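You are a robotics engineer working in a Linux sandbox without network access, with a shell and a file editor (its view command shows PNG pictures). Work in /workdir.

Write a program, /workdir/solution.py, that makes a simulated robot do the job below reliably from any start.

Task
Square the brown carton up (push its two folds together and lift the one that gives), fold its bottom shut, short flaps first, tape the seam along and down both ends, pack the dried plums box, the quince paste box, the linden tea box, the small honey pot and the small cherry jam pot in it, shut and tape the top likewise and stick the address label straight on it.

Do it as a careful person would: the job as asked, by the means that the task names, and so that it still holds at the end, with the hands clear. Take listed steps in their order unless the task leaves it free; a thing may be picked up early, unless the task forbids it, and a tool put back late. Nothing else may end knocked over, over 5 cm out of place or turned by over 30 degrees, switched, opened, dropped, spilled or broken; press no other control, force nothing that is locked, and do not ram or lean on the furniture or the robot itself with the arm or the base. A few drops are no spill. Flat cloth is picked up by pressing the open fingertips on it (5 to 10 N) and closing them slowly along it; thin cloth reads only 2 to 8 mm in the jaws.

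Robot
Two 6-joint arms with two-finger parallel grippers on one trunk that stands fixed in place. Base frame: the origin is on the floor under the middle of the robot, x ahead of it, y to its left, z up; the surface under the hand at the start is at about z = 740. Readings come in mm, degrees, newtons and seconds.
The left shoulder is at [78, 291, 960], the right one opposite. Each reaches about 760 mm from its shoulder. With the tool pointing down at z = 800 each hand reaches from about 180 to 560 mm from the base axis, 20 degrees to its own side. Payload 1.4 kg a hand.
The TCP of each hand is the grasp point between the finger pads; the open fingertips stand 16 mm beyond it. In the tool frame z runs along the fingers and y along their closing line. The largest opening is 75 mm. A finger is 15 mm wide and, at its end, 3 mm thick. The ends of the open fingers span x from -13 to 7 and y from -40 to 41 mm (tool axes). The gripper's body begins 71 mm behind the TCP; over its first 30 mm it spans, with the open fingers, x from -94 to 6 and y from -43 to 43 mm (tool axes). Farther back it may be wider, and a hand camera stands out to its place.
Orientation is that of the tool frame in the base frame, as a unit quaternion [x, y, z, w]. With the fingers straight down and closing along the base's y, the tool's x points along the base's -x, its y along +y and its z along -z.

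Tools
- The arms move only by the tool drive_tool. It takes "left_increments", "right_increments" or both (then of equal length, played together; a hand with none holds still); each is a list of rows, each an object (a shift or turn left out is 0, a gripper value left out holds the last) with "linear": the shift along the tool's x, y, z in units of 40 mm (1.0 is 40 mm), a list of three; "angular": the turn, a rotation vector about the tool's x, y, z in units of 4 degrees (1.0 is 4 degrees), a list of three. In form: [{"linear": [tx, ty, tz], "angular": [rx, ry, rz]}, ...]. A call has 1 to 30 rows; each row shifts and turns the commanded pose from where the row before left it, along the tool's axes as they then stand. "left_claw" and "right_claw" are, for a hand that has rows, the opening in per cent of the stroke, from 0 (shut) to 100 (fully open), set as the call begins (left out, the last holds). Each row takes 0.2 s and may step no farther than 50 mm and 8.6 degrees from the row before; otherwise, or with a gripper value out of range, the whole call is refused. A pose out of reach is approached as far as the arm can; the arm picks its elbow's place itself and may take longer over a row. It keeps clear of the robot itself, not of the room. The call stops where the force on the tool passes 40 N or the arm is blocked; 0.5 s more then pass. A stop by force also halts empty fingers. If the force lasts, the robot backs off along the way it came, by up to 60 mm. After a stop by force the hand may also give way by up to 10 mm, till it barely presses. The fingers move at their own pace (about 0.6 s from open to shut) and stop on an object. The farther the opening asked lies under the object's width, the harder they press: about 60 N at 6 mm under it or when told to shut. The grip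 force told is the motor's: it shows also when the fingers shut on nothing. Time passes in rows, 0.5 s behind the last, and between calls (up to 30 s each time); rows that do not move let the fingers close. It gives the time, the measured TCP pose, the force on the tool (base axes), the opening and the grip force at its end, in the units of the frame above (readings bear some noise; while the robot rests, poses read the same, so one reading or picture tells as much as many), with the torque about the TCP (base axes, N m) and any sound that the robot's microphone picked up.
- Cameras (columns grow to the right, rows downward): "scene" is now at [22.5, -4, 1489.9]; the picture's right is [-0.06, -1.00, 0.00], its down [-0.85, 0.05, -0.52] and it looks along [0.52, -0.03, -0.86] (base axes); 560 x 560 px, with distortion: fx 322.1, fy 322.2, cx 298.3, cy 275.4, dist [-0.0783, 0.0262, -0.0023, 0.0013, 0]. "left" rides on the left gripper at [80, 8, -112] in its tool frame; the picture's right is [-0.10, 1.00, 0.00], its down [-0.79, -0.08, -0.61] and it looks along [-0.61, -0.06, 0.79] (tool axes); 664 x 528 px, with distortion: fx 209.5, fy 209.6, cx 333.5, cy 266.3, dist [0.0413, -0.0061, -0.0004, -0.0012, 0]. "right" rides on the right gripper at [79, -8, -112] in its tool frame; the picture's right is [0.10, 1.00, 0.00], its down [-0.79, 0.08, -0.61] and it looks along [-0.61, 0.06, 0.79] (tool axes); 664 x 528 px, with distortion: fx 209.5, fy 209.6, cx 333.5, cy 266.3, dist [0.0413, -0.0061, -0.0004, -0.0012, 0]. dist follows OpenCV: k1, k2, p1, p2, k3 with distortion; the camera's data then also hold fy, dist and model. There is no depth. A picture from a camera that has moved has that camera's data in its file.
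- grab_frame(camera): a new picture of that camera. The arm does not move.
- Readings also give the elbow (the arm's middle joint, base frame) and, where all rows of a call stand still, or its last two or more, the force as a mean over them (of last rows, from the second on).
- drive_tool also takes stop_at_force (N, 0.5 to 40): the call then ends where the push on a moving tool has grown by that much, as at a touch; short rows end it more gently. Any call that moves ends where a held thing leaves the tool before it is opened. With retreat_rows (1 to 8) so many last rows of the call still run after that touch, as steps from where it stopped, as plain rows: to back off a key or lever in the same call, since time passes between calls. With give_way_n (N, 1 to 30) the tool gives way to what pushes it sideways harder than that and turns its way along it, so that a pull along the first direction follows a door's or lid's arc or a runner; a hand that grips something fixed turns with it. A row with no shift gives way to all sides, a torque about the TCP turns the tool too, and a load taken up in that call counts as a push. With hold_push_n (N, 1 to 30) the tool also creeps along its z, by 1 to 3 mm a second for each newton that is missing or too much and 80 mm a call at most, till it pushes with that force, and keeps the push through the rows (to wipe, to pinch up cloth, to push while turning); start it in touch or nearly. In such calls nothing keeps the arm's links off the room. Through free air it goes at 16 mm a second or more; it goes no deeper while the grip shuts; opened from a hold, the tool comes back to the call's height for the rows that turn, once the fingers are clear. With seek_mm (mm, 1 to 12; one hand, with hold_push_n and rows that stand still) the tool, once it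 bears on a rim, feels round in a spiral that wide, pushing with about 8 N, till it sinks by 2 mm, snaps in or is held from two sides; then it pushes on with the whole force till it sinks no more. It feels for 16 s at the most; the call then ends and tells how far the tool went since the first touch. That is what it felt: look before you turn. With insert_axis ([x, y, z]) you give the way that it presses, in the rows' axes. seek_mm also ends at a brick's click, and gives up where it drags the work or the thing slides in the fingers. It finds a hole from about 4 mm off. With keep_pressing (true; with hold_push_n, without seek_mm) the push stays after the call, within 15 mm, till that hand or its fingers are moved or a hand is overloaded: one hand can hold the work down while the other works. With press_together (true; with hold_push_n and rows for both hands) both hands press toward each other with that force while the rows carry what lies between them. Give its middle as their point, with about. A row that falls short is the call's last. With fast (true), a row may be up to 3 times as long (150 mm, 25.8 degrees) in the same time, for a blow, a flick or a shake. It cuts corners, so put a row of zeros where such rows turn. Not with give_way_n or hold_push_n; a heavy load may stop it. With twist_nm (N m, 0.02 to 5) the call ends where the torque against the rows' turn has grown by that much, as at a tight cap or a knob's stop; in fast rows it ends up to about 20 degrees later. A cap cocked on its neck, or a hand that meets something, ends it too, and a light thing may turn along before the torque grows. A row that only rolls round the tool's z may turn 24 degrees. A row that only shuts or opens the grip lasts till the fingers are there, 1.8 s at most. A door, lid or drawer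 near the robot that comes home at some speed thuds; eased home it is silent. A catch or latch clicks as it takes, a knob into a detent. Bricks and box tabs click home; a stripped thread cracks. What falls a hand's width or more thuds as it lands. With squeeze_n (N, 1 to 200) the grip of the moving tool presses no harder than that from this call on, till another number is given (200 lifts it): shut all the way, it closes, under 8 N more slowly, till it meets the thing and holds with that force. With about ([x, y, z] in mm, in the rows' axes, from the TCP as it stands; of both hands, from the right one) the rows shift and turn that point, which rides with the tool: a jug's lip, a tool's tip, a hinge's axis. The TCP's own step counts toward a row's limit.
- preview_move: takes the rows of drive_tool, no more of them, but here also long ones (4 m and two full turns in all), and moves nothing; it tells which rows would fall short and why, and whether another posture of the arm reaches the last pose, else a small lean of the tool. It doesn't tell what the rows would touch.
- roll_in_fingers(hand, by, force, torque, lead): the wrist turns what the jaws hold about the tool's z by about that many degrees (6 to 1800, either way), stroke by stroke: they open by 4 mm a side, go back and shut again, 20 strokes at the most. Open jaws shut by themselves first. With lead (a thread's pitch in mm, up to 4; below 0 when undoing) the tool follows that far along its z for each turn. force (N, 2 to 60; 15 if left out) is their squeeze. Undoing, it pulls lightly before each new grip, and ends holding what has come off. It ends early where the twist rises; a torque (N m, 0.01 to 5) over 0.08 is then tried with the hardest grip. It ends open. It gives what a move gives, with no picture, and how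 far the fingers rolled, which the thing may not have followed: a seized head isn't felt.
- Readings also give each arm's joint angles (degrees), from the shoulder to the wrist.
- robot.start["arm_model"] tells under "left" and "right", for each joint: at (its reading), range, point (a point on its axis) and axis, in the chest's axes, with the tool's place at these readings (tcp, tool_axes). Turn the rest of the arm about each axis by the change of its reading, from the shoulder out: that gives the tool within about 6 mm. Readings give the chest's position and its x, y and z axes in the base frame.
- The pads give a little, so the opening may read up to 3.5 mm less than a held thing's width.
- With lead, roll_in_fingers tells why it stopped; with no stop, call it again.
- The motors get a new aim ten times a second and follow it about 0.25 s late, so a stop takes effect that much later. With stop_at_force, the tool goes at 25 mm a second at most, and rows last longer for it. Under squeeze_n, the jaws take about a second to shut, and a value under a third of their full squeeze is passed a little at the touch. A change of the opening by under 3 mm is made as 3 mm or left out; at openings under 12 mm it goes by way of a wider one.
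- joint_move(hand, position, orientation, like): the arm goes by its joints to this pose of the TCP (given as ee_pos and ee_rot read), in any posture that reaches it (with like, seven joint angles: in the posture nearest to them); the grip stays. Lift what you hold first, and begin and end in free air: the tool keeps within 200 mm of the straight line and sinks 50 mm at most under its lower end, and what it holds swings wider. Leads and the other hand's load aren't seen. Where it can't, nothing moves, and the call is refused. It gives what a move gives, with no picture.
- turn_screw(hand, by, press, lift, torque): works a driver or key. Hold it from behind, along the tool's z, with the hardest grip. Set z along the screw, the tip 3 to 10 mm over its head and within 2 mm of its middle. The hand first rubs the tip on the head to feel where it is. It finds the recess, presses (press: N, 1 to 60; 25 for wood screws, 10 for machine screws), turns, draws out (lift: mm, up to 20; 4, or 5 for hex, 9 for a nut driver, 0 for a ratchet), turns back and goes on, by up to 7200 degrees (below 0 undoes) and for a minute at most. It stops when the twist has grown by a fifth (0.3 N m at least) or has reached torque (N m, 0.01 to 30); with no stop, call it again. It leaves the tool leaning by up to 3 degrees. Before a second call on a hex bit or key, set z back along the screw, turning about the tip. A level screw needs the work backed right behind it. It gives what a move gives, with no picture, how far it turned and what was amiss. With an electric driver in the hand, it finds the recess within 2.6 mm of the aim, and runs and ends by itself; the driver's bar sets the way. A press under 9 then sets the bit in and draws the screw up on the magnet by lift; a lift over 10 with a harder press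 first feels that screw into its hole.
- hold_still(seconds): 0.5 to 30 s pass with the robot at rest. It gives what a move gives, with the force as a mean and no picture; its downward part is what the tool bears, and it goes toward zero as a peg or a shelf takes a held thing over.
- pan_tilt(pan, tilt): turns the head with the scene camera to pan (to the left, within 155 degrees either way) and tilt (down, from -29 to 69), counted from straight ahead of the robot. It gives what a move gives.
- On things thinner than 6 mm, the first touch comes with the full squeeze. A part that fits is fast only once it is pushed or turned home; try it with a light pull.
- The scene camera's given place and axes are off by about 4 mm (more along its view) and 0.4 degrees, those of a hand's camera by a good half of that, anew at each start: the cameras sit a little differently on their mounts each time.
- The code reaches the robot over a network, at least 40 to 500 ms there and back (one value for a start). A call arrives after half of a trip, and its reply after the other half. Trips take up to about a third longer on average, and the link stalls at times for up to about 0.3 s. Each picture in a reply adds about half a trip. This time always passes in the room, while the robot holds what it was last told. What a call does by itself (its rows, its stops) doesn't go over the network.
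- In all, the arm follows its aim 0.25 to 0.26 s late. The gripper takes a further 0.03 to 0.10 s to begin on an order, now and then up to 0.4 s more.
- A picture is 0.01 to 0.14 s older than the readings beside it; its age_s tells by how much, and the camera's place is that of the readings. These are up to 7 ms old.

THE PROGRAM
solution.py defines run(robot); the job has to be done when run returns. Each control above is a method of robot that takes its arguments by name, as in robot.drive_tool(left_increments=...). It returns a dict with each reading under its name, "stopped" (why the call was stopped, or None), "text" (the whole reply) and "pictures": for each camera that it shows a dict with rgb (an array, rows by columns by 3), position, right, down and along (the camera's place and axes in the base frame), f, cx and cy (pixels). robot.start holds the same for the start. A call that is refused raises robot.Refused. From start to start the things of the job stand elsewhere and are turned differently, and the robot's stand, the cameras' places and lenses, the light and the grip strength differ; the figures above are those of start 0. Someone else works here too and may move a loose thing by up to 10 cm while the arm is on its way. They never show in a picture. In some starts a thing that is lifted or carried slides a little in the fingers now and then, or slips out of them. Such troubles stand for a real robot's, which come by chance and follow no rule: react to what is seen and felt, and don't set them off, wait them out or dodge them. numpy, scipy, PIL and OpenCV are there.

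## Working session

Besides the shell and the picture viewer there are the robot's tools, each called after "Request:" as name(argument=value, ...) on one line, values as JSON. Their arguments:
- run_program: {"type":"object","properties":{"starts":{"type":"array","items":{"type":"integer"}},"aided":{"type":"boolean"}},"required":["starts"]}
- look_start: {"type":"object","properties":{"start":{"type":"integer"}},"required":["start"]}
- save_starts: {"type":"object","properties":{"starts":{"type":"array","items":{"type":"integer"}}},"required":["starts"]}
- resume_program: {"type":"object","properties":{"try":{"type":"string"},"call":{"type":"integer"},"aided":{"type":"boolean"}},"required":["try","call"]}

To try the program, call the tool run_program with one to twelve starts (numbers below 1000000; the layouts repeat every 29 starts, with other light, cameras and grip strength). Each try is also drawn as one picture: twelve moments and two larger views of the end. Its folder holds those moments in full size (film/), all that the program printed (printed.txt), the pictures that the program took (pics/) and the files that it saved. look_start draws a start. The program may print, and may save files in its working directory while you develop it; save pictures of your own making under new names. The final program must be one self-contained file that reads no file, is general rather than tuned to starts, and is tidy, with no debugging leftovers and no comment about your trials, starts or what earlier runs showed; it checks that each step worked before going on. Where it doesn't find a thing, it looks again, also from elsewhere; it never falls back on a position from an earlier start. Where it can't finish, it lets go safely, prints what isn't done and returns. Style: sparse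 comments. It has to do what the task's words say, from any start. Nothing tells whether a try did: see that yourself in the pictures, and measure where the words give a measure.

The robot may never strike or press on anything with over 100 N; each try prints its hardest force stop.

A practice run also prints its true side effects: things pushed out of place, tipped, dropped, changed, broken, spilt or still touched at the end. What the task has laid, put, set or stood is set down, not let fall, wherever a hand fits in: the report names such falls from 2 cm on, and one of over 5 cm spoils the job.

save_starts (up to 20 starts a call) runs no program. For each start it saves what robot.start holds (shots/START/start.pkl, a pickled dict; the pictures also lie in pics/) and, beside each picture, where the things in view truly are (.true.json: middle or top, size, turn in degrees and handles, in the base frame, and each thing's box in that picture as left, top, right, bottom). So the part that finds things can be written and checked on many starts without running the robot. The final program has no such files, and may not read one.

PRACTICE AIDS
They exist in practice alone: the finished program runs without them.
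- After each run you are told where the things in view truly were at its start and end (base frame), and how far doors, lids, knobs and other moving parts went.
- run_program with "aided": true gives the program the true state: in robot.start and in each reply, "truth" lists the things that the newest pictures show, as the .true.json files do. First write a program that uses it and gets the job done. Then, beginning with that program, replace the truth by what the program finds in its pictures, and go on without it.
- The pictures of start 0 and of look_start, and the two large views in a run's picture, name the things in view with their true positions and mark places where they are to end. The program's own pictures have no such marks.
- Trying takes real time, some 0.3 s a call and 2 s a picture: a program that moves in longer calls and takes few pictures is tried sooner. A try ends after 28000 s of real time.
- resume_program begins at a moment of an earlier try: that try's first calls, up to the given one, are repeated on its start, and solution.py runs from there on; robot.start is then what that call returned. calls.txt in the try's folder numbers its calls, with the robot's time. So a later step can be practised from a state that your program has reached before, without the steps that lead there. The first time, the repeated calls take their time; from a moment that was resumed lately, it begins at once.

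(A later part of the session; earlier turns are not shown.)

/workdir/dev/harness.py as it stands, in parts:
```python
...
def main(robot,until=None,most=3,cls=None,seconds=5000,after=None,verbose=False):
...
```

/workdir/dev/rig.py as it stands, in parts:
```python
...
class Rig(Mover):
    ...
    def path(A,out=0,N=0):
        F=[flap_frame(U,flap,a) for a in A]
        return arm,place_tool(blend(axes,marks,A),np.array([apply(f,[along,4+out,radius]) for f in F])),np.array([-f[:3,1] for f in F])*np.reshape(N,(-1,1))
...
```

```bash
cd /workdir; cat src/g_hands.py
```

```text
from f_plan import *


# ---------------------------------------------------------------- taking, putting and sliding things

STAND_OFF, PINCH_WIDTH = 55, 46
LANE = {'left': 310, 'right': 370}      # things keep so far from the middle, out of the carton's way
KNUCKLE = np.array([-7, 0, -3])      # the middle of the closed fingers, a little up from their tip
TAPING_GRASP = frame([25, 0, 27], turn(Y, -17) @ DOWN @ turn(Z, 180))


def grasps(thing):
    """Tool poses in the thing's frame, and their costs."""
    if thing.weight > 2:
        along, lean = ways((12, 4, -4, -12), (35, 28, 42, 50, 20, 12, 4))
        return np.r_[frame(xyz(along, 0, 26), turn(Y, -lean) @ DOWN), [TAPING_GRASP]], np.r_[np.abs(along - 12) * .3 + np.abs(lean - 35) * .1, 2]
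    yaw, lean, sway, twist, short = ways(range(0, 360, 15 if thing.round else 180), range(0, 51, 10), (0, -8, 8, -16, 16),
                                         *[[0], [0]] if thing.round else [(0, -12, 12, -24, 24), (0, 14)])
    poses = tip_at(Z * (thing.size[2] - 6) - level(yaw) * short[:, None], turn(Z, yaw + twist) @ turn(Y, -lean) @ turn(X, sway) @ DOWN, [-3, 0, 3])
    clear = (poses[:, 2] @ ways([6], (-40, 40), [15], [1])).min(1) > 4
    return poses[clear], (np.abs(lean - 10) * .08 + np.abs(sway) * .4 + np.abs(twist) * .35 + short * .2)[clear]


def shoves(thing):
    """Pushes on its sides: the frame where the fingers bear, x pointing in, and the poses that the thing goes through."""
    for yaw, aside, count in itertools.product(range(0, 360, 30 if thing.round else 90), [0] if thing.round else (0, -.35, .35, -.7, .7), (7, 11, 15)):
        half = thing.size if yaw % 180 == 0 else thing.size[[1, 0, 2]]
        bearing, spin = frame(axes=turn(Z, yaw)) @ frame(half * [-.5, aside / 2, 1]), -aside * half[1] / 2 / 25 ** 2
        step = stand(*np.r_[level(yaw)[:2], np.degrees(spin)] * 4.5 / (1 + (spin * 25) ** 2), 0)
        yield bearing, np.array([thing.pose @ np.linalg.matrix_power(step, k) for k in range(count)])


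def end_pinches():
    """Of a long flap, in its frame."""
    end, slant, flip, radius = ways((-1, 1), range(40, 111, 10), (0, 180), (58, 46))
    return frame(xyz(97 * end, 0, radius), turn(Y, slant * end) @ DOWN @ turn(Z, flip))


def pinches(angles):
    """Of a long flap from above, and by its ends where the short flaps are out of the way."""
    along, slant, flip = ways((0, -25, 25, -50, 50), range(-45, 46, 15), (0, 180))
    tops = frame(xyz(along, 0, 50), turn(Y, slant) @ DOWN @ turn(Z, flip))
    return np.r_[tops, end_pinches()] if min(angles[flap] for flap in SHORT_FLAPS) > 55 else tops


def pressing(leans):
    """Tool axes that set the end of the fingers, which grips, on a level face."""
    yaw, lean, sway = ways(range(0, 360, 15), leans, (0, -12, 12))
    return turn(Z, yaw) @ turn(Y, -lean) @ turn(X, sway) @ DOWN, np.abs(lean) * .05 + np.abs(sway) * .15


def enough(room, what):
    if room < 0:
        raise NoRoom('there is no room to ' + what)


class Hands(Planner):
    def __init__(self, robot):
        super().__init__(robot)
        self.reserved = []

    def arm_for(self, thing):
        return self.right if thing.round or thing is self.gun else self.left

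    def reach(self, arm, pose, opening, mm=STAND_OFF, thing=None):
        """To a pose along the fingers; where it is a thing's, after a last look at that."""
        self.grip(arm, opening, squeeze_n=200)
        self.come(arm, back(pose, mm))
        if thing:
            grasp = inverse(thing.pose) @ pose
            self.confirm(arm, thing)
            pose = thing.pose @ grasp
            self.slide(arm, back(pose, mm * .6))
        self.slide(arm, pose, mm=8)
        self.settle(arm)
        if thing and (pose - arm.pose)[:3, 3] @ pose[:3, 2] > 6:
            raise Trouble('something is in the way of the fingers')
        return pose

    def release(self, arm, opening, mm=STAND_OFF):
        self.grip(arm, opening, squeeze_n=200)
        arm.hold(None)
        self.slide(arm, back(arm.goal, mm))

    def lean_on(self, arm, first, last):
        """Changes the force with which the hand presses down, where it is."""
        self.push((arm, [arm.goal] * 4, np.outer(np.linspace(first, last, 5)[1:], -Z)))

    def plan_taking(self, thing, poses, tools, cost=0., ignore=()):
        """With one and the same of the tool poses, at one pose of the thing or at several."""
        body = [(pose, half - 10 * (thing is self.gun)) for pose, half in thing.body]      # the grasps of the gun are known to fit it
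        stages = [(lifted(back(pose @ tools, behind), up), [] if up else moved(pose, body))
                  for pose in np.reshape(poses, (-1, 4, 4)) for behind, up in ((STAND_OFF, 0), (0, 0), (0, 45))]
        return self.pick(self.arm_for(thing), stages, cost, (thing.name, *ignore), excuse=35, width=75 - 19 * (thing is self.gun),
                         jump=100 if len(stages) == 3 else 360, load=NO_LOAD)

    def choose_grasp(self, thing, tools, cost=0.):
        room, way = self.plan_taking(thing, thing.pose, tools, cost)
        enough(room, 'take the ' + thing.name)
        return tools[way]

    def take_up(self, thing, grasp):
        arm, gun = self.arm_for(thing), thing is self.gun
        pose = self.reach(arm, thing.pose @ grasp, 56 if gun else 75, thing=thing)
        thing.origins.append(thing.pose)
        self.grip(arm, 0, squeeze_n=200 if gun else 15)
        arm.hold(thing, grasp)
        self.place(thing, None)
        self.check_held(arm, pose @ inverse(grasp))
        self.slide(arm, lifted(pose, 15), mm=4)
        self.slide(arm, lifted(pose, 45))
        self.check_held(arm, pose @ inverse(grasp))

    def check_held(self, arm, last=None):
        thing = arm.thing
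        askew = np.abs(arm.grasp[:3, 1]) @ [0 if thing.round else 32, 0, 16]
        if not -7 < arm.width - thing.size[1] < 5 + askew:
            self.place(thing, stand(*spot(arm.pose @ inverse(arm.grasp) if last is None else last)))
            arm.hold(None)
            raise Trouble('the %s is not in the hand' % thing.name)

    def put_down(self, arm, pose):
        thing, tool = arm.thing, pose @ arm.grasp
        self.come(arm, lifted(tool, 40))
        self.check_held(arm)
        self.slide(arm, lifted(tool, 8), lifted(tool, -2), mm=5)
        if thing is self.gun:
            self.grip(arm, 0, squeeze_n=8)      # so that it can turn in the fingers and lie flat
        arm.weight, arm.bias = 0, np.zeros(6)
        self.push((arm, [tool] * 3), regardless=True)
        self.place(thing, pose)
        self.release(arm, min(75, arm.width + 24))

    def free_site(self, thing, places, cost, needs, ignore=()):
        """A place where the thing can be set down and taken with each of some sets of grasps."""
        def judge(pose):
            return min(self.plan_taking(thing, pose, tools, ignore=ignore)[0] for tools in needs)

        arm = self.arm_for(thing)
        for tools, error in itertools.product(needs, ([10, -6, 5], [10, -6, -5], [-10, 6, 0])):
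            if tools.ndim == 2:
                fits = np.minimum(*[arm.joints(lifted(stand(*(places + error).T) @ tools, mm))[1] for mm in (0, 45)]) > 4
                places, cost = places[fits], cost[fits]
        among = self.gauge(thing.body, (thing.name, *ignore), 99, self.reserved)
        upon = self.gauge(thing.body[int(thing is self.gun):], list(self.blocks), 0)      # the gun's handle may overhang
        room, pose = self.site(lambda some: np.minimum(among(some), upon(some) - 6), places, cost, judge, 100)
        enough(room, 'set the %s down' % thing.name)
        return pose

    def drag(self, arms, places, height, holds, near=(), ignore=('carton',), pull=4., above=30.):
        """Slides something along places, or as far as the hands can, with their tips pressing on it at one of the sets of points."""
        axes, cost = pressing((-12, 0, 12, 24, 32))
        best = (-99,)
        for share, hold in itertools.product((1, .6, .35), holds):
            poses = stand(*places[:max(2, int(len(places) * share))].T, height)
            points = (poses[:, :3, :3] @ np.transpose(hold)).transpose(2, 0, 1) + poses[:, :3, 3]
            points = points[np.argsort(-points[..., 1].mean(1))]
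            keys = [(0, above)] + [(k, 0) for k in np.linspace(0, len(poses) - 1, 7).astype(int)]
            nears = [moved(poses[k], near) + [screen(points[:, k].mean(0), points[0, k] - points[-1, k])] * (len(arms) - 1) for k, _ in keys]
            picks = [self.pick(arm, [(tip_at(own[k] + Z * up, axes), blocks) for (k, up), blocks in zip(keys, nears)], cost, ignore, press=7)
                     for arm, own in zip(arms, points)]
            best = max(best, (min(picks)[0] + share * 4, points, [axes[way] for _, way in picks]), key=lambda b: b[0])
            if min(picks)[0] >= GOOD - 2:
                break
        enough(best[0] - 4, 'slide the ' + ignore[0])
        paths = [(arm, tip_at(own, way)) for arm, own, way in zip(arms, *best[1:])]
        for arm, path in paths:
            self.grip(arm, 0)
            self.come(arm, lifted(path[0], above))
        self.push(*[(arm, line(arm.goal, path[0], 6)) for arm, path in paths])
        self.push(*[(arm, [path[0]] * 3, np.outer([2, 5, 7], -Z)) for arm, path in paths])
        moves = []
        for arm, path in paths:
            ahead = np.gradient(path[:, :3, 3], axis=0)
            moves.append((arm, path, ahead / (np.linalg.norm(ahead, axis=1, keepdims=True) + .5) * pull - Z * 7))
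        self.push(*moves)
        self.push(*[(arm, [path[-1]] * 3, np.outer([5, 2, 0], -Z)) for arm, path in paths])
        self.push(*[(arm, line(path[-1], lifted(path[-1], above))) for arm, path in paths])
        return stand(*places[len(paths[0][1]) - 1])

    def coax(self, thing):
        """Slides a thing that the fingers cannot get round to where they can, if there is such a place."""
        def judge(pose):
            if leeway(np.linspace(here, spot(pose), 12)).min() < min(leeway(here)[0] - 3, 6):
                return -10
            return min(self.plan_taking(thing, frame(short * (thing.pose - pose)[:3, 3]) @ pose, grasps(thing)[0])[0] for short in (0, .3))

        arm, here, leeway = self.arm_for(thing), spot(thing.pose), self.gauge(thing.body, [thing.name], -10)
        room, goal = self.site(leeway, *around(here, (120, 120, 0)), judge, 80)
        if room >= 0 and not np.allclose(spot(goal)[:2], here[:2]) and not self.setbacks % 2:
            step, holds = (spot(goal) - here) * [1, 1, 0], [[(x, 0, 0)] for x in ([0] if thing.round else (0, 18, -18))]
            with suppress(NoRoom):
                self.place(thing, self.drag([arm], np.linspace(here, here + step + unit(step) * 10, 16), TABLE + thing.size[2], holds, ignore=[thing.name]))
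                return True
        return self.shove(thing, leeway)

    def shove(self, thing, leeway):
        """Pushes or hooks a thing with the side of the closed fingers."""
        def keys(bearing, poses):
            return [(poses[k] @ bearing @ frame([-11 - off, 0, up]), poses[k]) for k, off, up in ((0, 12, 30), (0, 12, 0), (len(poses) // 2, 0, 0), (-1, 0, 0), (-1, 8, 30))]

        arm, tools, best = self.arm_for(thing), grasps(thing)[0], (self.plan_taking(thing, thing.pose, grasps(thing)[0])[0] + 2,)
        for bearing, poses in shoves(thing):
            if leeway(spot(poses[0]))[0] - 3 > leeway([spot(pose) for pose in poses]).min() < 6:
                continue
            gain = np.mean([self.plan_taking(thing, pose, tools)[0] for pose in poses[[-1, -3]]]) - len(poses) * .1
            if gain > best[0]:
                x, y, z = ((poses[0] @ bearing)[:3, 0] @ ATTITUDES).T
                slope = np.degrees(np.arcsin(-z)) + 17 * np.abs(y) + 35 * np.maximum(-x, 0)
                usable = (slope < 50) & (ATTITUDES[:, 2, 2] < -.45)
                axes, slope = ATTITUDES[usable], slope[usable]
                stages = [(tip_at(key[:3, 3], axes, KNUCKLE), moved(pose, thing.body)) for key, pose in keys(bearing, poses)]
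                room, way = self.pick(arm, stages, np.maximum(slope - 20, 0) * .1, [thing.name], excuse=45)
                if room > 3 and min(gain, room + 4) > best[0]:
                    best = min(gain, room + 4), [stage[0][way] for stage in stages], tip_at((poses @ bearing @ frame(-X * 11))[:, :3, 3], axes[way], KNUCKLE), poses[-1]
        if len(best) == 1:
            return False
        _, (above, beside, *_, away), path, pose = best
        self.grip(arm, 0)
        self.come(arm, above)
        self.slide(arm, beside, mm=6)
        self.settle(arm)
        self.slide(arm, *path, mm=4)
        self.place(thing, pose)
        self.slide(arm, away)
        return True

    def pinch(self, arm, pose):
        self.reach(arm, pose, PINCH_WIDTH, 50)
        if not 1.2 < self.grip(arm, 0) < 7:
            raise Trouble('the fingers have missed the flap')

    def plan_pinch(self, arm, flap, keys, grips, cost, press=0, angles=()):
        """A pinch that holds through keys (the carton's pose, the flap's angle), with the way to it and from it."""
        keys = [(*keys[0], 50, 36), (*keys[0], 0, 32)] + [(*key, 0, 3) for key in keys[1:-1]] + [(*keys[-1], 0, 30), (*keys[-1], 50, 30)]
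        stages = [(back(flap_frame(box, flap, angle) @ grips, mm), panels(box, {**self.angles, **dict(angles), flap: angle})) for box, angle, mm, _ in keys]
        room, way = self.pick(arm, stages, cost, width=[key[3] for key in keys], press=press)
        return room, grips[way]

    def carry(self, places):
        """Slides the open carton along places, or as far as a hand can, by one of its long flaps."""
        grips, best = pinches(self.angles), (-99,)
        for share, flap, arm in itertools.product((1, .6, .35), LONG_FLAPS[::-1], self.arms.values()):
            boxes = stand(*places[:max(2, int(len(places) * share))].T, self.box[2, 3])
            room, grip = self.plan_pinch(arm, flap, [(boxes[k], self.angles[flap]) for k in (0, len(boxes) // 2, -1)], grips, np.abs(grips[:, 0, 3]) * .03)
            best = max(best, (room + share * 4, arm, flap_frame(boxes, flap, self.angles[flap]) @ grip, boxes[-1]), key=lambda b: b[0])
            if room >= GOOD - 2:
                break
        room, arm, path, box = best
        enough(room - 4, 'move the carton')
        self.pinch(arm, path[0])
        self.push((arm, [*lifted(path, 2), path[-1]]))
        self.note(box)
        self.settle(arm, times=2)
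        self.release(arm, PINCH_WIDTH, 50)

    def ready(self, plan, wish, reach=(150, 180, 30)):
        """Moves the standing carton till the plan has room, and gives the plan's details."""
        height, leeway = self.box[2, 3] - TABLE, self.gauge(FOOT, ['carton'], 15, self.reserved)
        for least in 9, 5, 3, 3, -99:
            room, *details = plan(self.box)
            fit = min(room, leeway(spot(self.box))[0] + 12)
            if fit >= least:
                break
            better, goal = self.site(leeway, *around(wish, reach), lambda pose: plan(lifted(pose, height))[0])
            if better < max(fit + 2, 0):
                break
            places = self.way(self.gauge(FOOT, ['carton'], 30), self.box, goal)
            if self.sealed:
                pairs = [[(x, y, 0), (-x, -y, 0)] for x, y in ((90, 0), (85, 45), (85, -45))]
                body = [cuboid(-OUTSIDE - Z * OUTSIDE, OUTSIDE * [1, 1, 0])]
                self.note(lifted(self.drag([self.left, self.right], places, self.box[2, 3] + OUTSIDE[2], pairs, body), height))
            else:
                self.carry(places)
            self.see_box()
        enough(room, 'work on the carton')
        return details
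```

```bash
cd /workdir; cat src/j_job.py
```

```text
from i_taping import *


# ---------------------------------------------------------------- the job

# in the carton: the fingertips' x and y, what the thing rests on, the hand's lean to the side, how far the thing reaches past the tips
SLOTS = {'dried plums box': (-28, -36, 0, -20, 22), 'linden tea box': (-28, 24, 0, 5, 20), 'honey pot': (30, -33, 0, -20, 0),
         'cherry jam pot': (30, 24, 0, 5, 0), 'quince paste box': (-26, 20, 43, 2, -20)}
PACKING_LEAN, PACKING_DEPTH, FLOOR = 12, 14, 7 - OUTSIDE[2]
LABEL_HALF, LABEL_FREE = 57, 97
DABS = xyz([12, 0, -11, -22, -33, -43, -50, -50, -50, 22, 32, 42, 50, 50, 50], [0, 24, -24, 0, 24, -24, -26, 0, 26, -24, 24, 0, 26, 0, -26], 0)


def packing_grasps(thing):
    grasp = tip_at([-SLOTS[thing.name][4], 0, thing.size[2] - PACKING_DEPTH], turn(Y, -PACKING_LEAN) @ DOWN)
    return frame(axes=turn(Z, np.arange(0, 360, 15 if thing.round else 180))) @ grasp


def lowering(box, thing, lean, sway, share):
    """The tool on its way from above the flaps (share 0) down to the thing's slot (1)."""
    x, y, bed, side, _ = SLOTS[thing.name]
    below = thing.size[2] - PACKING_DEPTH
    bottom = FLOOR + bed + 1 + below * np.cos(np.radians(side)) + thing.size[1] / 2 * np.sin(np.radians(abs(side)))
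    top, entry = HALF[2] + FLAP + below + 24, max(40, bottom + 25)
    place = [np.interp(share, [0, .6, .85, 1], values) for values in ([x * .6, x, x, x], [y * .3, y * .7, y, y], [top, entry, bottom + 18, bottom])]
    late = np.minimum(share / .6, 1)
    return box @ tip_at(xyz(*place), turn(X, sway + (side - sway) * late) @ turn(Z, 180 * (x < 0)) @ turn(Y, (lean - PACKING_LEAN) * late - lean) @ DOWN)


def laying(site, height, out=0):
    """The label's frame at the fingertips. Its far end meets the carton first and stays there while the hand comes down."""
    reach = np.sqrt(LABEL_FREE ** 2 - np.minimum(height, 66) ** 2) if not out else LABEL_FREE + out
    return site @ frame(xyz(LABEL_HALF - reach, 0, height), turn(Y, 32))


class Job(Taper):
    def __init__(self, robot):
        super().__init__(robot)
        self.packed, self.label_pinch, self.label_site, self.dabbed = set(), None, None, False

    def reserve_gun_park(self):
        gun, movable = self.gun, [thing.name for thing in self.goods if thing.round] + ['carton']
        gun.set_aside = self.gun_site([self.choose_grasp(gun, *grasps(gun)), TAPING_GRASP], movable)
        self.reserved = moved(gun.set_aside, [(pose, half + 18) for pose, half in gun.body])
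        return True

    def set_aside(self, thing, only_if_free=False):
        """Moves one of the goods out of the way, or nearer, if need be."""
        self.see(thing)
        arm, here = self.arm_for(thing), spot(thing.pose)
        side, lane = SIGN[arm.side], LANE[arm.side]
        if thing.set_aside is not None and np.linalg.norm(gap(thing.set_aside, thing.pose)[:2]) < 25:
            return True
        clear = self.gauge(thing.body, list(self.blocks), 99, self.reserved)(here)[0] > 0
        if clear and side * here[1] > lane - 20 and self.plan_taking(thing, thing.pose, packing_grasps(thing))[0] > 7:
            return True
        if self.plan_taking(thing, thing.pose, *grasps(thing))[0] < (7 if only_if_free else 5) and (only_if_free or self.coax(thing)):
            return only_if_free
        grasp = self.choose_grasp(thing, *grasps(thing))
        places = ways(range(200, 640, 15), np.arange(200, 660, 15) * side, range(0, 360, 30)).T
        cost = np.clip(lane + 30 - side * places[:, 1], 0, None) * 2 + np.linalg.norm(places[:, :2] - here[:2], axis=1) * .1
        cost += np.clip(np.linalg.norm(places[:, :2] - arm.points[0, :2], axis=1) - 440, 0, None)
        thing.set_aside = self.free_site(thing, places, cost, [grasp, packing_grasps(thing)])
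        self.take_up(thing, grasp)
        self.put_down(arm, thing.set_aside)

    def move_gun(self, home=False):
        goal = self.gun.origins[0] if home else self.gun.set_aside
        self.see(self.gun)
        if (np.abs(gap(self.gun.pose, goal)[[0, 1, 5]]) < [20, 20, 10]).all():
            self.reserved = []
            return True
        self.carry_gun(goal)

    def plan_packing(self, box, thing):
        lean, sway = ways((12, 20, 28, 36), (0, -10, -20, -30))
        stages = [(lowering(box, thing, lean, sway, share), panels(box, self.angles)) for share in (0, .2, .4, .6, 1)]
        room, way = self.pick(self.arm_for(thing), stages, lean * .1 + np.abs(sway - SLOTS[thing.name][3]) * .1, width=thing.size[1] + 4)
        return room + 3, lean[way], sway[way]

    def pack(self, thing):
        self.see_box()
        if thing.name in self.packed:
            if self.find(self.look(), thing) is None:
                return True
            self.packed.remove(thing.name)
        arm = self.arm_for(thing)
        lean, sway = self.ready(lambda box: self.plan_packing(box, thing), [390, 0, 90])
        self.see(thing)
        grips = packing_grasps(thing)
        if self.plan_taking(thing, thing.pose, grips)[0] < 2:
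            thing.set_aside = None
            return self.set_aside(thing) and False
        self.take_up(thing, self.choose_grasp(thing, grips))
        path = lowering(self.box, thing, lean, sway, np.linspace(0, 1, 21))
        self.come(arm, path[0])
        self.check_held(arm)
        self.push((arm, path[:18]))
        self.settle(arm, times=2)
        self.push((arm, path[18:]))
        self.packed.add(thing.name)
        self.grip(arm, arm.width + 9, squeeze_n=200)
        arm.hold(None)
        self.slide(arm, back(path[-1], 18), *path[12::-2])

    def plan_dabs(self, box, site, poses=()):
        """The right hand presses the label's middle while the left is at these poses, then the rest."""
        (axes, cost), left = pressing((0, 12, 24, 36)), [self.balls_at(self.left, pose, width=10)[0] for pose in poses]
        stages = [(tip_at(apply(site, DABS[0] + Z * 30), axes), left[:1]), (tip_at(apply(site, DABS[0]), axes), left + solid(box))]
        room, way = self.pick(self.right, stages + [(tip_at(point, axes), solid(box)) for point in apply(site, DABS[[6, 8, 12, 14]])], cost, press=7)
        return room, tip_at(apply(site, DABS), axes[way])

    def plan_label(self, box, pinch):
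        """Along the seam, on the far flap if there is room."""
        sites = box @ frame(xyz(0, [-33, 33], OUTSIDE[2]), turn(Z, 180))
        poses = np.array([laying(sites, height, out) @ pinch for height, out in ((100, 0), (66, 0), (6, 0), (10, 30), (46, 60))])
        room, side = self.pick(self.left, [(pose, solid(box)) for pose in poses], np.array([0, 14]), excuse=20, width=10)
        spare, dabs = self.plan_dabs(box, sites[side], poses[2:, side]) if room >= 0 else (room, None)
        return min(room, spare, (ROOMY, 5)[side]), sites[side], dabs

    def take_label(self):
        """By the edge that overhangs the feeder, once the carton stands ready for it."""
        label, left = self.label, self.left
        self.see(label)
        dip, slant, flip = ways((25, 33, 41), (0, -15, 15, -30, 30), (0, 180))
        pinches = tip_at(np.zeros(3), turn(Z, slant) @ pointing(X, Z) @ turn(Z, flip))
        grips = frame(xyz(13 - LABEL_HALF - 7 * np.abs(np.sin(np.radians(slant))), 0, 75), turn(Y, dip)) @ pinches
        lifting = frame([[-5, 0, 20], [-10, 0, 50], [-20, 0, 110]])
        stages = [(label.pose @ shift @ grips, moved(label.pose, label.body[:1])) for shift in (frame(-X * 35), np.eye(4), *lifting[1:])]
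        room, way = self.pick(left, stages, (dip - 25) * .3 + np.abs(slant) * .15, [label.name], excuse=20, width=24)
        enough(room, 'take the label')
        self.reserved = moved(self.gun.origins[0], [(pose, half + 25) for pose, half in self.gun.body])
        self.ready(lambda box: self.plan_label(box, pinches[way]), [450, -60, 120], (150, 180, 48))
        self.see(label)
        pose = label.pose
        self.grip(left, 24)
        self.come(left, pose @ frame(-X * 35) @ grips[way])
        self.confirm(left, label)
        self.slide(left, pose @ frame(-X * 20) @ grips[way], pose @ grips[way], mm=5)
        self.settle(left)
        self.grip(left, 0)
        self.label_pinch = pinches[way]
        self.slide(left, *pose @ lifting @ grips[way], mm=4)

    def inspect_label(self, pinch):
        """The tool's pose on the label, which may have slid in the fingers."""
        def model(values):
            near = held @ stand(*values[:3], 0) @ frame(axes=turn(X, values[3]) @ turn(Y, values[4] * .5))
            far = near @ frame(X * 50, turn(Y, values[4] * .8))
            return [block(part @ frame(X * 25), [50, 76, .4]) for part in (near, far)]

        held = self.left.pose @ inverse(pinch)
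        outlooks = self.outlooks(self.right, apply(held, X * 50), 200, 320, (10, 10, 0))
        if not len(outlooks):
            return pinch
        eyes = apply(inverse(held), (self.right.forward(outlooks) @ self.right.lens)[:, :3, 3]) - X * 50
        self.travel(self.right, outlooks[(eyes @ [.3, 0, 1] / np.linalg.norm(eyes, axis=1)).argmax()])
        view = self.look('right')
        fits = [fit([view], model, [0, 0, yaw, 0, 12], [6, 6, 8, 2, 4], 'white', (16, 10, 6, 4, 3), step=4) for yaw in (0, 12, -12)]
        values, share = max(fits, key=lambda found: found[1])
        if share < .3:
            self.label_pinch = None
            raise Trouble('the label is not in the hand')
        return inverse(stand(*values[:3], 0)) @ pinch if share > .6 and (np.abs(values[:3]) > [6, 5, 2]).any() else pinch

    def lay_label(self):
        """Leaves the right hand on the label's middle, and gives its poses for the rest."""
        left, right = self.left, self.right
        if self.label_pinch is None:
            self.take_label()
        room, site, dabs = self.plan_label(self.box, self.label_pinch)
        enough(room, 'lay the label')
        left.load = np.array([[x, 0, 70, 32.] for x in (-16, 14)])
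        self.come(left, laying(site, 100) @ self.label_pinch)
        pinch = self.inspect_label(self.label_pinch)
        left.hold(None)
        self.slide(left, *laying(site, np.arange(100, 65, -6)) @ pinch)
        self.settle(left)
        self.label_site, left.asked = inverse(self.box) @ site, 10
        self.push((left, laying(site, np.arange(62, 5, -4)) @ pinch))
        self.touch_label(dabs[0])
        self.lean_on(right, 0, 8)
        self.grip(left, 10)
        self.slide(left, laying(site, 10, 30) @ pinch, mm=3)
        self.slide(left, laying(site, 46, 60) @ pinch)
        self.park(left)
        self.lean_on(right, 8, 0)
        return dabs[1:]

    def touch_label(self, pose):
        self.grip(self.right, 0)
        self.come(self.right, lifted(pose, 30))
        self.slide(self.right, pose, mm=4)

    def find_label(self):
        site = self.box @ self.label_site
        values, share = fit([self.look()], lambda v: [block(site @ stand(*v, 0), [114, 76, .4])], np.zeros(3), [12, 12, 8], 'white', (10, 6, 4, 3, 2), step=4)
        if share < .5 or abs(values[2]) > 5:
            raise Trouble('the label does not lie straight on the carton')
        return site @ stand(*values, 0)

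    def stick_label(self):
        self.see_box()
        if self.label_site is None:
            dabs = self.lay_label()
        else:
            site = self.find_label()
            if self.dabbed:
                return True
            _, dabs = self.plan_dabs(self.box, site)
            self.touch_label(dabs[0])
        for dab in dabs:
            way = route([self.right.goal, lifted(self.right.goal, 16), lifted(dab, 16)], 8) + list(lifted(dab, [12, 8, 4, 0, 0, 0, 0, 0, 0]))
            self.push((self.right, way, np.outer(np.r_[np.zeros(len(way) - 5), 4, 7, 7, 3, 0], -Z)), rest=0)
        self.dabbed = True
        self.slide(self.right, lifted(dabs[-1], 35))

    def empty(self, arm, elsewhere):
        thing = arm.thing
        if thing:
            self.check_held(arm)
            places = ways(range(200, 640, 15), np.arange(100, 660, 15) * SIGN[arm.side], range(0, 360, 30)).T
            self.put_down(arm, self.free_site(thing, places, np.abs(np.abs(places[:, 1]) - 400), [arm.grasp]) if elsewhere else thing.origins[-1])
        elif np.abs(arm.aim - PARKED).max() > 3:
            self.release(arm, min(75, arm.width + 25) if arm.width > arm.asked + 1.2 else arm.asked, 50)

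    def let_go(self):
        """Puts down what is held and gets both hands clear."""
        arms, mishaps = sorted(self.arms.values(), key=lambda arm: arm.thing is not None), (Trouble, self.robot.Refused)
        for arm in arms:
            arm.bias = np.zeros(6)
        with suppress(*mishaps):
            self.drive({arm: [arm.aim] for arm in arms}, {arm: [np.zeros(6)] for arm in arms})
        for arm in arms:
            for elsewhere in False, True, True:
                with suppress(*mishaps):
                    self.empty(arm, elsewhere)
                    break
            with suppress(*mishaps):
                self.park(arm)

    def attempt(self, step, *details):
        """Each step first looks whether it is done, so it is repeated till it says so."""
        reason, self.setbacks = 'it does not come out right', 0
        for _ in range(11):
            try:
                if step(*details):
                    return
            except (Trouble, self.robot.Refused) as trouble:
                reason, self.setbacks = trouble, self.setbacks + 1
                self.let_go()
                if self.left.thing or self.right.thing:
                    break
        raise Trouble(reason)

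    def steps(self):
        def closing(end):
            yield 'fold the short flaps of the ' + end, self.fold_short
            yield 'fold a long flap of the ' + end, self.fold_long, (0, 1), [470, -115, 98]
            yield 'fold the other long flap of the ' + end, self.fold_long, (0, -1), [490, -135, 132]
            yield 'tape the ' + end, self.tape_up, [490, -135, 132]

        yield 'find the things', self.survey
        yield 'find a place for the tape gun', self.reserve_gun_park
        for only_if_free, thing in itertools.product((True, False), sorted(self.goods, key=lambda thing: thing.pose[0, 3])):
            yield 'move the %s out of the way' % thing.name, self.set_aside, thing, only_if_free
        yield 'move the tape gun out of the way', self.move_gun
        yield 'square the carton up', self.square_up
        yield 'stand the carton up', self.stand_up
        yield from closing('bottom')
        yield 'turn the carton over', self.turn_over
        for thing in self.goods:
            yield 'pack the ' + thing.name, self.pack, thing
        yield from closing('top')
        yield 'stick the label on', self.stick_label
        yield 'put the tape gun back', self.move_gun, True


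def run(robot):
    job = Job(robot)
    for name, *step in job.steps():
        try:
            job.attempt(*step)
        except Trouble as trouble:
            print('Not done: %s, and what follows (%s).' % (name, trouble))
            return
    print('Done.')
```

```bash
cd /workdir; for d in runs/098_*; do echo $d $(grep -E "MARK.*tape the bottom" $d/log.txt | head -1) $(grep END $d/log.txt); done; cat src/i_taping.py
```

```text
runs/098_start11 405 719 MARK 18 tape the bottom 1137 2113 END ALL DONE
runs/098_start12 425 815 MARK 18 tape the bottom 1218 2440 END ALL DONE
runs/098_start13 445 921 MARK 18 tape the bottom 1086 2343 END GAVE UP at tape the top
runs/098_start19 378 629 MARK 18 tape the bottom 937 1586 END GAVE UP at tape the top
runs/098_start20 407 765 MARK 18 tape the bottom 1249 2398 END ALL DONE
runs/098_start21 329 512 END GAVE UP at move the quince paste box out of the way
runs/098_start22 541 1033 MARK 18 tape the bottom 1572 3068 END ALL DONE
runs/098_start35 407 734 END GAVE UP at move the linden tea box out of the way
runs/098_start37 383 657 MARK 18 tape the bottom 423 701 END GAVE UP at tape the bottom
runs/098_start4 272 487 END GAVE UP at square the carton up
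runs/098_start43 82 62 END GAVE UP at find the things
runs/098_start9 469 858 MARK 18 tape the bottom 4724 3456 END GAVE UP at tape the top
from h_folding import *


# ---------------------------------------------------------------- taping and turning over

ROLLER, ROLLER_RADIUS, HUB = np.array([206., -33, 29]), 12, drum(100, 26, 36.5, 53, 54)
TOP_START = ROLLER_RADIUS * np.pi / 2      # distances along the roller's way, from the first edge
TOP_END = TOP_START + 2 * OUTSIDE[0]
LAST_WALL, TAIL = TOP_END + TOP_START, 47
CORNER_WIDTH, TURNING_HEIGHT = 62, TABLE + 198


def tape_way(distance):
    """The roller's axis and the way that it presses, in the carton's frame."""
    normal = turn(Y, np.interp(distance, [0, TOP_START, TOP_END, LAST_WALL], [0, 90, 90, 180])) @ X
    along = np.interp(distance, [TOP_START, TOP_END], [-OUTSIDE[0], OUTSIDE[0]])
    return xyz(along, 0, OUTSIDE[2] + np.minimum(distance, 0) - np.maximum(distance - LAST_WALL, 0)) - normal * ROLLER_RADIUS, normal


def gun_at(box, distance, tilt, out=0.):
    axis, normal = tape_way(distance)
    return box @ tip_at(axis - normal * np.expand_dims(out, -1), np.c_[-Z, -X, Y] @ turn(Z, -tilt), ROLLER)


def roofs():
    """The open fingers astride the seam."""
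    along, lean, flip = ways((60, 48, 72, 82), (28, 20, 34), (180, 0))
    return tip_at(xyz(along, 0, OUTSIDE[2]), turn(Y, lean) @ DOWN @ turn(Z, flip)), np.abs(along - 60) * .15 + (lean > 28) * 3 + (flip == 0) * 8


def roofing(box, hold, heights):
    return frame(np.multiply.outer(heights, Z + box[:3, 0] * .22)) @ hold


def cornering(corner, way, share, out=0.):
    """The open fingers astride an upright edge; the hand dips toward the table before the carton is turned and after."""
    yaw, skew, flip, before, after = way
    inward = unit([-corner[0], -corner[1], 0])
    axes = turn(Z, yaw) @ pointing(inward, np.cross(Z, inward)) @ turn(Z, skew)
    middle = (OUTSIDE - np.abs(axes[..., 1]) * CORNER_WIDTH / 2) * [*corner, 0]
    return tip_at(middle, axes @ turn(Y, before * (1 - share) - after * share) @ turn(Z, flip), xyz(-1, 0, 14 + out))


def tumbling(box, goal, share, height):
    """The carton on its way to goal, turned over about a diagonal."""
    start, diagonal = spot(box), OUTSIDE * [1, -1, 0]
    step = spot(goal) - start - [0, 0, 2 * heading(diagonal)]
    step[2] = wrap(step[2], 180)
    return stand(*np.moveaxis(start + np.multiply.outer(share, step), -1, 0), height) @ frame(axes=turn(diagonal, 180 * np.asarray(share)))


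class Taper(Folder):
    taped = False

    def gun_site(self, needs, ignore=()):
        """A place for the gun, out of the carton's way."""
        gun, places = self.gun, ways(range(170, 640, 15), range(-670, -300, 15), range(-180, 180, 10)).T
        corners = np.vstack([apply(pose, HULL * half) for pose, half in gun.body])
        inmost = (stand(*places.T)[:, 1] @ np.c_[corners, np.ones(len(corners))].T).max(1)
        middles = (stand(*places.T) @ np.r_[gun.middle, 1])[:, :2]
        crowding = sum(np.linalg.norm(middles - thing.pose[:2, 3], axis=1) < 150 for thing in self.goods if thing.name in ignore)
        return self.free_site(gun, places, np.interp(inmost, [-480, -400, -200], [0, 60, 660]) + crowding * 15, needs, ignore)

    def carry_gun(self, goal):
        """To the goal, or to a place on the way if no one grasp will do for both."""
        gun, (tools, cost) = self.gun, grasps(self.gun)
        room, way = self.plan_taking(gun, [gun.pose, goal], tools, cost)
        grasp = tools[way] if room > 1 else self.choose_grasp(gun, tools, cost)
        if room <= 1:
            room, way = self.plan_taking(gun, goal, tools, cost)
            enough(room, 'set the tape gun down')
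            goal = self.gun_site([grasp, tools[way]])
        self.take_up(gun, grasp)
        self.put_down(self.right, goal)

    def plan_taping(self, box):
        first, last = ways((5, 10, 15), (-62, -56, -68))
        keys = ((-TAIL, first, 24), (-TAIL, first, 0), (TOP_START / 2, first, 8), (125, first, 0), (190, (first + last) / 2, 0),
                (TOP_END - 9, last, 0), (LAST_WALL, last, 4), (LAST_WALL + TAIL, last, 0), (LAST_WALL + TAIL, last, 28))
        poses, held = [gun_at(box, *key) @ TAPING_GRASP for key in keys], dict(thing=self.gun, grasp=TAPING_GRASP, width=22)
        room, way = self.pick(self.right, [(pose, solid(box)) for pose in poses], np.abs(first - 5) * .1 + np.abs(last + 62) * .4, **held)
        taking = self.balls_at(self.right, back(self.gun.set_aside @ TAPING_GRASP, np.array([0, STAND_OFF])), width=56)
        room = min(room, box_distance(taking, *solid(box, 65)[0]).min() - 3)
        if room < 0:
            return room, None, None, None
        right = self.balls_at(self.right, np.array(poses)[:, way], **held)
        holds, cost = roofs()
        stages = [(roofing(box, box @ holds, 72), []), (box @ holds, [*solid(box), right[1], right[3]])]
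        spare, roof = self.pick(self.left, stages, cost, width=75, press=20)
        axes = ATTITUDES[ATTITUDES[:, 2, 2] < -.45]
        rests = np.concatenate([tip_at(apply(box, [along, -52, OUTSIDE[2]]), axes) for along in (10, -40, 55, 92)])
        stages = [(lifted(rests, 25), [right[5]]), (rests, [*solid(box), right[5], right[7]])]
        more, rest = self.pick(self.left, stages, rests[:, 2, 2] * 4 + 4, press=12)
        return min(room, spare, more), (first[way], last[way]), box @ holds[roof], rests[rest]

    def inspect_gun(self):
        """Measures with the hand's camera how the gun sits in the fingers."""
        def seat(values):
            return nudge(frame(TAPING_GRASP[:3, 3]), values) @ frame(-TAPING_GRASP[:3, 3])

        with self.right.as_if(load=NO_LOAD):
            view, gun = self.look('right'), self.right.pose @ inverse(TAPING_GRASP)
        fits = [fit([view], lambda v: moved(gun @ seat(v), HUB), [x, 0, 0, 0, pitch, 0], [6, 1.5, 3, 1.5, 6, 1.5], 'red', (24, 16, 10, 6, 4, 3), step=3)
                for x, pitch in ((0, 0), (12, 0), (0, 10), (0, -10))]
        values, share = next((found for found in fits if found[1] > .6), fits[0])
        if share > .6:
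            self.right.hold(self.gun, inverse(seat(values)) @ TAPING_GRASP)
        if share <= .6 or (np.abs(values) > [18, 5, 10, 5, 10, 5]).any():
            raise Trouble('the tape gun has slipped in the fingers')

    def roller(self, box):
        return apply(inverse(box) @ self.right.pose @ inverse(self.right.grasp), ROLLER)

    def felt(self, box, distance, flex):
        """The carton's frame by where the pressed roller rests."""
        axis, normal = tape_way(distance)
        return box @ frame(normal * ((self.roller(box) - axis) @ normal - flex))

    def roll(self, box, distances, tilts, forces, outs=0., step=3):
        """A few rows at a time, steering the roller back to its way."""
        arm, (distances, tilts, forces, outs) = self.right, np.broadcast_arrays(np.atleast_1d(distances), tilts, forces, outs)
        (axes, normals), poses = tape_way(distances), gun_at(box, distances, tilts, outs) @ arm.grasp
        ways = normals @ box[:3, :3].T
        loads = wrench(poses, apply(box, axes), ways * forces[:, None])
        for first in range(0, len(poses), step):
            last = min(first + step, len(poses)) - 1
            self.push((arm, poses[first:last + 1], loads[first:last + 1]), rest=0)
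            arm.correct(apply(inverse(arm.grasp), ROLLER), ways[last] if forces[last] else None)
            if (self.roller(box) - axes[last]) @ normals[last] > 14:
                raise Trouble('the roller has left the carton')

    def round_edge(self, box, first, last, tilt):
        """Through the air, as a pressed roller would shoot over the edge."""
        self.roll(box, first, tilt, [1.5, 0], [0, 2], step=2)
        self.roll(box, np.linspace(first, last, 10)[1:], tilt, 0, [4, 6, 6, 6, 6, 6, 5, 4, 3])
        self.roll(box, last, tilt, [0, 0, 1, 2.5, 4], [3, 1, 0, 0, 0], step=1)

    def lay_tape(self, tilts, roof, rest):
        """One strip up a wall, along the seam and down the other wall; whether each stretch was heard to run off unbroken."""
        def stretch(*way, **options):
            before = len(self.sounds)
            self.roll(box, *way, **options)
            heard.append('rip' in self.sounds[before:])

        box, left, right, (first, last), heard = self.box, self.left, self.right, tilts, []
        self.grip(left, 75)
        self.come(left, roofing(box, roof, 72))
        heights = np.arange(70, -1, -5)
        self.push((left, roofing(box, roof, heights), np.outer(np.interp(heights, [0, 45, 55], [20, 4, 0]), -Z)))
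        if abs(gap(roof, left.pose)[2]) > 12:
            raise Trouble('the flaps do not go down')
        self.note(box, dict.fromkeys(FLAPS, 90))
        self.seen.update(dict.fromkeys(SHORT_FLAPS, 90))
        self.come(right, gun_at(box, -TAIL, first, 24) @ right.grasp)
        self.inspect_gun()
        self.slide(right, gun_at(box, -TAIL, first, 14) @ right.grasp, mm=6)
        self.settle(right)
        self.roll(box, -TAIL, first, [0, 0, 0, 1, 2.5, 4, 4, 4], [9, 4, 0, 0, 0, 0, 0, 0], step=2)
        box, self.sounds = self.felt(box, -TAIL, 3), []
        stretch(np.linspace(3 - TAIL, -10, 12), first, 4)
        self.round_edge(box, -10, TOP_START + 11, first)
        stretch(np.arange(TOP_START + 16, 125, 5), first, 6, step=4)
        self.lean_on(left, 16, 0)
        self.slide(left, lifted(left.goal, 40))
        self.park(left)
        distances = np.linspace(125, TOP_END - 9, 24)
        stretch(distances, np.interp(distances, [130, TOP_END - 9], tilts), 6, step=4)
        self.roll(box, TOP_END - 9, last, [3, 1], step=2)
        box = self.felt(box, TOP_END - 9, 1)
        self.grip(left, 0)
        self.come(left, lifted(rest, 25))
        self.slide(left, rest, mm=5)
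        self.lean_on(left, 0, 12)
        self.round_edge(box, TOP_END - 9, LAST_WALL + 15, last)
        stretch(np.linspace(LAST_WALL + 18, LAST_WALL + TAIL, 10), last, 4, step=2)
        whole = all(heard) and 'snap' not in self.sounds
        self.roll(box, LAST_WALL + TAIL, last, [3, 2, 1, 0], step=2)
        self.roll(box, LAST_WALL + TAIL, last, 0, np.arange(4, 30, 5))
        self.lean_on(left, 12, 0)
        self.slide(left, lifted(rest, 40))
        self.park(left)
        return whole

    def tape_up(self, wish):
        gun = self.gun
        self.see_box()
        cover = self.tape_cover()
        self.sealed = cover > .4
        if self.taped and cover > .9:
            return True
        if not self.sealed:
            self.note(self.box, {flap: min(self.angles[flap], 52) for flap in LONG_FLAPS})
        plan = self.ready(self.plan_taping, wish)
        if not self.creased:
            return self.crease()
        self.see(gun)
        if self.plan_taking(gun, gun.pose, TAPING_GRASP)[0] < 1:
            gun.set_aside = self.gun_site([self.choose_grasp(gun, *grasps(gun)), TAPING_GRASP])
            return self.carry_gun(gun.set_aside)
        self.take_up(gun, TAPING_GRASP)
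        self.inspect_gun()
        self.taped = self.lay_tape(*plan)
        self.put_down(self.right, gun.set_aside)

    def plan_turning(self, box, goal):
        turns = ways((-20, -10, 0, 10, 20), (-20, -10, 0, 10, 20), (0, 180), (0, 10, 20, 30, 40), (10, 20, 30, 40))
        cost = np.abs(turns[:2]).sum(0) * .15 + turns[3:].sum(0) * .03
        keys = [(0, ON_FLAPS, 45), (0, ON_FLAPS, 0), *[(share, TURNING_HEIGHT, 0) for share in np.linspace(0, 1, 7)], (1, ON_FLAPS, 0), (1, ON_BOTTOM, 0), (1, ON_BOTTOM, 45)]
        room, picked = ROOMY, []
        for arm, corner in (self.left, (1, -1)), (self.right, (-1, 1)):
            stages = [(pose @ cornering(corner, turns, share, out), moved(pose, [cuboid(-OUTSIDE - Z * FLAP, OUTSIDE)]))
                      for share, height, out in keys for pose in [tumbling(box, goal, share, height)]]
            spare, way = self.pick(arm, stages, cost, excuse=24, width=CORNER_WIDTH)
            room = min(room, spare)
            picked.append((arm, corner, turns[:, way]))
            if room < 0:
                break
        return room, picked

    def turn_over(self):
        """Between the open fingers of both hands, which hold two opposite edges."""
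        self.see_box()
        if not self.sealed:
            return True
        ahead = [15, 0, 62]
        room, goal = self.site(self.gauge(FOOT, ['carton'], 10), *around([420, -15, 68], (90, 150, 30)),
                               lambda pose: self.plan_turning(stand(*spot(pose) + ahead, ON_FLAPS), pose)[0])
        enough(room, 'turn the carton over')
        picked, = self.ready(lambda box: self.plan_turning(box, goal), spot(goal) + ahead, (90, 90, 24))
        box = self.box

        def both(shares, heights, outs, forces):
            shares, heights, outs, forces = np.broadcast_arrays(np.atleast_1d(shares), heights, outs, forces)
            poses = tumbling(box, goal, shares, heights)
            self.push(*[(arm, poses @ cornering(corner, way, shares, outs), poses[:, :3, :3] @ unit(OUTSIDE * [*corner, 0]) * -forces[:, None])
                        for arm, corner, way in picked], regardless=True)

        for arm, corner, way in picked:
            self.grip(arm, CORNER_WIDTH)
            self.come(arm, box @ cornering(corner, way, 0, 45))
        both(0, ON_FLAPS, np.linspace(38, 0, 7), 0)
        both(0, ON_FLAPS, 0, np.linspace(0, 7, 5)[1:])
        both(0, np.linspace(ON_FLAPS, TURNING_HEIGHT, 9)[1:], 0, 7)
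        both(np.linspace(0, 1, 31)[1:], TURNING_HEIGHT, 0, 7)
        both(1, np.linspace(TURNING_HEIGHT, ON_BOTTOM - 3, 16)[1:], 0, 7)
        self.sealed, self.taped, self.seen = False, False, dict.fromkeys(FLAPS, 0.)
        self.note(lifted(goal, ON_BOTTOM - TABLE), self.seen)
        both(1, ON_BOTTOM, 0, np.linspace(7, 0, 5)[1:])
        both(1, ON_BOTTOM, np.linspace(5, 45, 6), 0)
```

```bash
cd /workdir; cat > solution.py <<'E'
import sys; sys.path[:0]=['/workdir/src','/workdir/dev']
from harness import *
def run(robot): main(robot,most=3,until=('turn the carton','square the carton','move the tape gun'))
E
grep -E "MARK" runs/098_start21/log.txt | head -20;  grep -E "MARK" runs/098_start35/log.txt | head -20
```

```text
    1     1 MARK 0 find the things
   94   148 MARK 1 find a place for the tape gun
   95   156 MARK 2 move the honey pot out of the way
   97   157 MARK 3 move the linden tea box out of the way
   99   159 MARK 4 move the dried plums box out of the way
  117   184 MARK 4 move the dried plums box out of the way
  143   230 MARK 4 move the dried plums box out of the way
  147   236 MARK 5 move the cherry jam pot out of the way
  149   238 MARK 6 move the quince paste box out of the way
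  151   240 MARK 7 move the honey pot out of the way
  153   241 MARK 8 move the linden tea box out of the way
  155   243 MARK 9 move the dried plums box out of the way
  157   245 MARK 10 move the cherry jam pot out of the way
  159   247 MARK 11 move the quince paste box out of the way
  175   268 MARK 11 move the quince paste box out of the way
  192   297 MARK 11 move the quince paste box out of the way
  214   333 MARK 11 move the quince paste box out of the way
  235   364 MARK 11 move the quince paste box out of the way
  257   396 MARK 11 move the quince paste box out of the way
  273   424 MARK 11 move the quince paste box out of the way
    1     1 MARK 0 find the things
   90   159 MARK 1 find a place for the tape gun
   91   167 MARK 2 move the honey pot out of the way
  107   189 MARK 2 move the honey pot out of the way
  135   236 MARK 2 move the honey pot out of the way
  139   242 MARK 3 move the dried plums box out of the way
  166   290 MARK 3 move the dried plums box out of the way
  170   296 MARK 4 move the cherry jam pot out of the way
  172   298 MARK 5 move the quince paste box out of the way
  199   344 MARK 5 move the quince paste box out of the way
  203   351 MARK 6 move the linden tea box out of the way
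  205   353 MARK 7 move the honey pot out of the way
  207   355 MARK 8 move the dried plums box out of the way
  209   358 MARK 9 move the cherry jam pot out of the way
  211   360 MARK 10 move the quince paste box out of the way
  213   362 MARK 11 move the linden tea box out of the way
  225   389 MARK 11 move the linden tea box out of the way
  241   425 MARK 11 move the linden tea box out of the way
  255   458 MARK 11 move the linden tea box out of the way
  268   490 MARK 11 move the linden tea box out of the way
```

Request:
resume_program(try="098_start11", call=405, aided=true)

```text
start 11: the program ran to its end; ended at 946 s after 132 calls; force stops 0; side effects: none; picture: runs/102_start11/film.png
truly, at the start (base frame, mm): dried plums box middle [468.0, 407.0, 758.0], turned 172.0 degrees; brown carton inside top [409.0, -43.0, 818.0], turned 5.0 degrees; quince paste box middle [368.0, 446.0, 754.0], turned -112.0 degrees; linden tea box middle [331.0, 278.0, 760.0], turned -173.0 degrees; small honey pot middle [305.0, -484.0, 761.0], turned -55.0 degrees; small cherry jam pot middle [598.0, -526.0, 761.0], turned -42.0 degrees; address label middle [526.0, 226.0, 815.0], turned -83.0 degrees; red tape gun middle [467.0, -266.0, 769.0], turned 13.0 degrees; label feeder middle [552.0, 230.0, 777.0], turned -83.0 degrees
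truly, at the end (base frame, mm): brown carton middle [430.0, -197.0, 866.0], turned -48.0 degrees; dried plums box middle [468.0, 407.0, 758.0], turned 172.0 degrees; brown carton inside top [487.0, -145.0, 911.0], turned -48.0 degrees; quince paste box middle [368.0, 446.0, 754.0], turned -112.0 degrees; linden tea box middle [333.0, 350.0, 760.0], turned 149.0 degrees; small honey pot middle [305.0, -484.0, 761.0], turned -55.0 degrees; small cherry jam pot middle [459.0, -462.0, 761.0], turned -132.0 degrees; address label middle [526.0, 226.0, 815.0], turned -83.0 degrees
truly, parts that move: brown carton left top flap turns from 90 (shut) to 0 (open) degrees: 0 at the start, 0 to 0.5 on the way, 0.2 at the end; brown carton front top flap turns from 90 (shut) to 0 (open) degrees: 0 at the start, -0.1 to 2.1 on the way, 2.1 at the end; brown carton back top flap turns from 90 (shut) to 0 (open) degrees: 0 at the start, -0.2 to 3.6 on the way, -0.2 at the end; brown carton left wall turns from 90 (shut) to 0 (open) degrees: 2 at the start, 2 to 135 on the way, 90 at the end; brown carton right top flap turns from 90 (shut) to 0 (open) degrees: -0 at the start, -0 to -0 on the way, -0 at the end; brown carton back wall turns from 90 (shut) to 0 (open) degrees: 178 at the start, 45 to 178 on the way, 90 at the end; brown carton left bottom flap turns from 90 (shut) to 0 (open) degrees: 0 at the start, 0 to 144.5 on the way, 89.9 at the end; brown carton front bottom flap turns from 90 (shut) to 0 (open) degrees: 0 at the start, -0.5 to 90.3 on the way, 90.2 at the end
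turn the carton over; troubles 0; sim 945 s, real 565 s
```

```bash
cd /workdir; cat runs/102_start11/log.txt | cut -c1-220 | head -80; cat solution.py
```

```text
resumed /workdir/runs/098_start11/marks.pkl 405 0.0 [ 0.2  0.1 -0.1 -0.4 -0.1 -0.1]
  406   720 MARK 18 tape the bottom
  407   720   box [ 489.3 -141.9  132.3] [86, 86, 27, 37] expected [ 489.4 -142.   132.3] [86, 86, 27, 37]
  407   720    truth  [489.0, -141.0] 132 
  407   720   cover 0.05 offset [nan  8. nan]
  407   720   ready room 12
  416   745 MARK 18 tape the bottom
  420   755   box [ 488.2 -142.1  132.5] [86, 86, 42, 48] expected [ 489.3 -141.9  132.3] [86, 86, 48, 48]
  420   755    truth  [488.0, -142.0] 132 
  420   755   ready room 13
  420   755   see tape gun [ 548.5 -518.5   39.6] err None
  427   767   confirm tape gun moved [ 1.4 -0.   0.4] err [-0.3  1.7 -0.1]
  433   776   grip right 22.0
  437   781   gun in hand [ 0.9  0.3  1.5 -0.1 -0.4  0.4] roller [0.9 1.9 3.2]
  446   799       l lay_tape:149<tape_up:202<attempt:247 [429. -78. 924.] err [-13.  13.  -6.   3.   2.   0.] lag 126
  452   810   gun in hand [ 0.9 -0.   1.3 -0.4 -0.6  0.4] roller [0.8 1.7 3.8]
  458   818      (-131,0,6) (-127,-0,5) (-124,-2,5)R (-124,-2,5)
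  458   818   felt [-1.8 -0.   0. ]
  462   823      (-125,0,15)R (-124,1,22) (-125,1,32) (-124,1,42)R
  463   824      (-130,2,46)
  466   828      (-133,-2,62) (-121,-2,67) (-104,1,66)
  471   832      (-103,-0,66) (-103,0,66) (-104,-1,66) (-104,-1,66) (-104,-0,65)R
  476   840      (-90,2,64)R (-69,-2,64)R (-44,0,64)R (-24,0,64)R (-10,0,64)R
  486   859      (17,1,64)R (29,-0,65) (46,-1,66)R (62,-0,66)R (79,1,66)R (100,2,67)R
  487   860      (99,3,68)
  487   860   felt [0.  0.  4.7]
  499   879      (102,0,75)
  502   883      (125,-5,70) (132,-1,55) (129,-1,40)
  507   888      (130,-3,40) (127,-2,42) (122,-2,43) (122,-1,44) (121,-1,44)
  512   893      (120,1,40)R (120,2,31)R (120,2,24) (120,3,17) (120,4,10)R
  514   895      (120,3,9) (122,3,9)
  516   898      (134,7,9) (151,1,9)
  520   908   tape (np.float64(5.0), np.float64(-62.0)) True 16 False
  520   908   put tape gun [ 545. -520.   40.]
   TEXT 523 heard: snap
  530   934   grip right 22.0
  534   941 MARK 18 tape the bottom
  537   945   box [ 487.1 -144.9  132.7] [90, 90, 86, 90] expected [ 488.2 -142.1  132.5] [90, 90, 90, 90]
  537   945    truth  [487.0, -145.0] 132 
  537   945   cover 1.00 offset [ 2.   0.7 -0.4]
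  537   945 END turn the carton over
import sys; sys.path[:0]=['/workdir/src','/workdir/dev']
from harness import *
def run(robot): main(robot,most=3,until=('turn the carton','square the carton','move the tape gun'))
```

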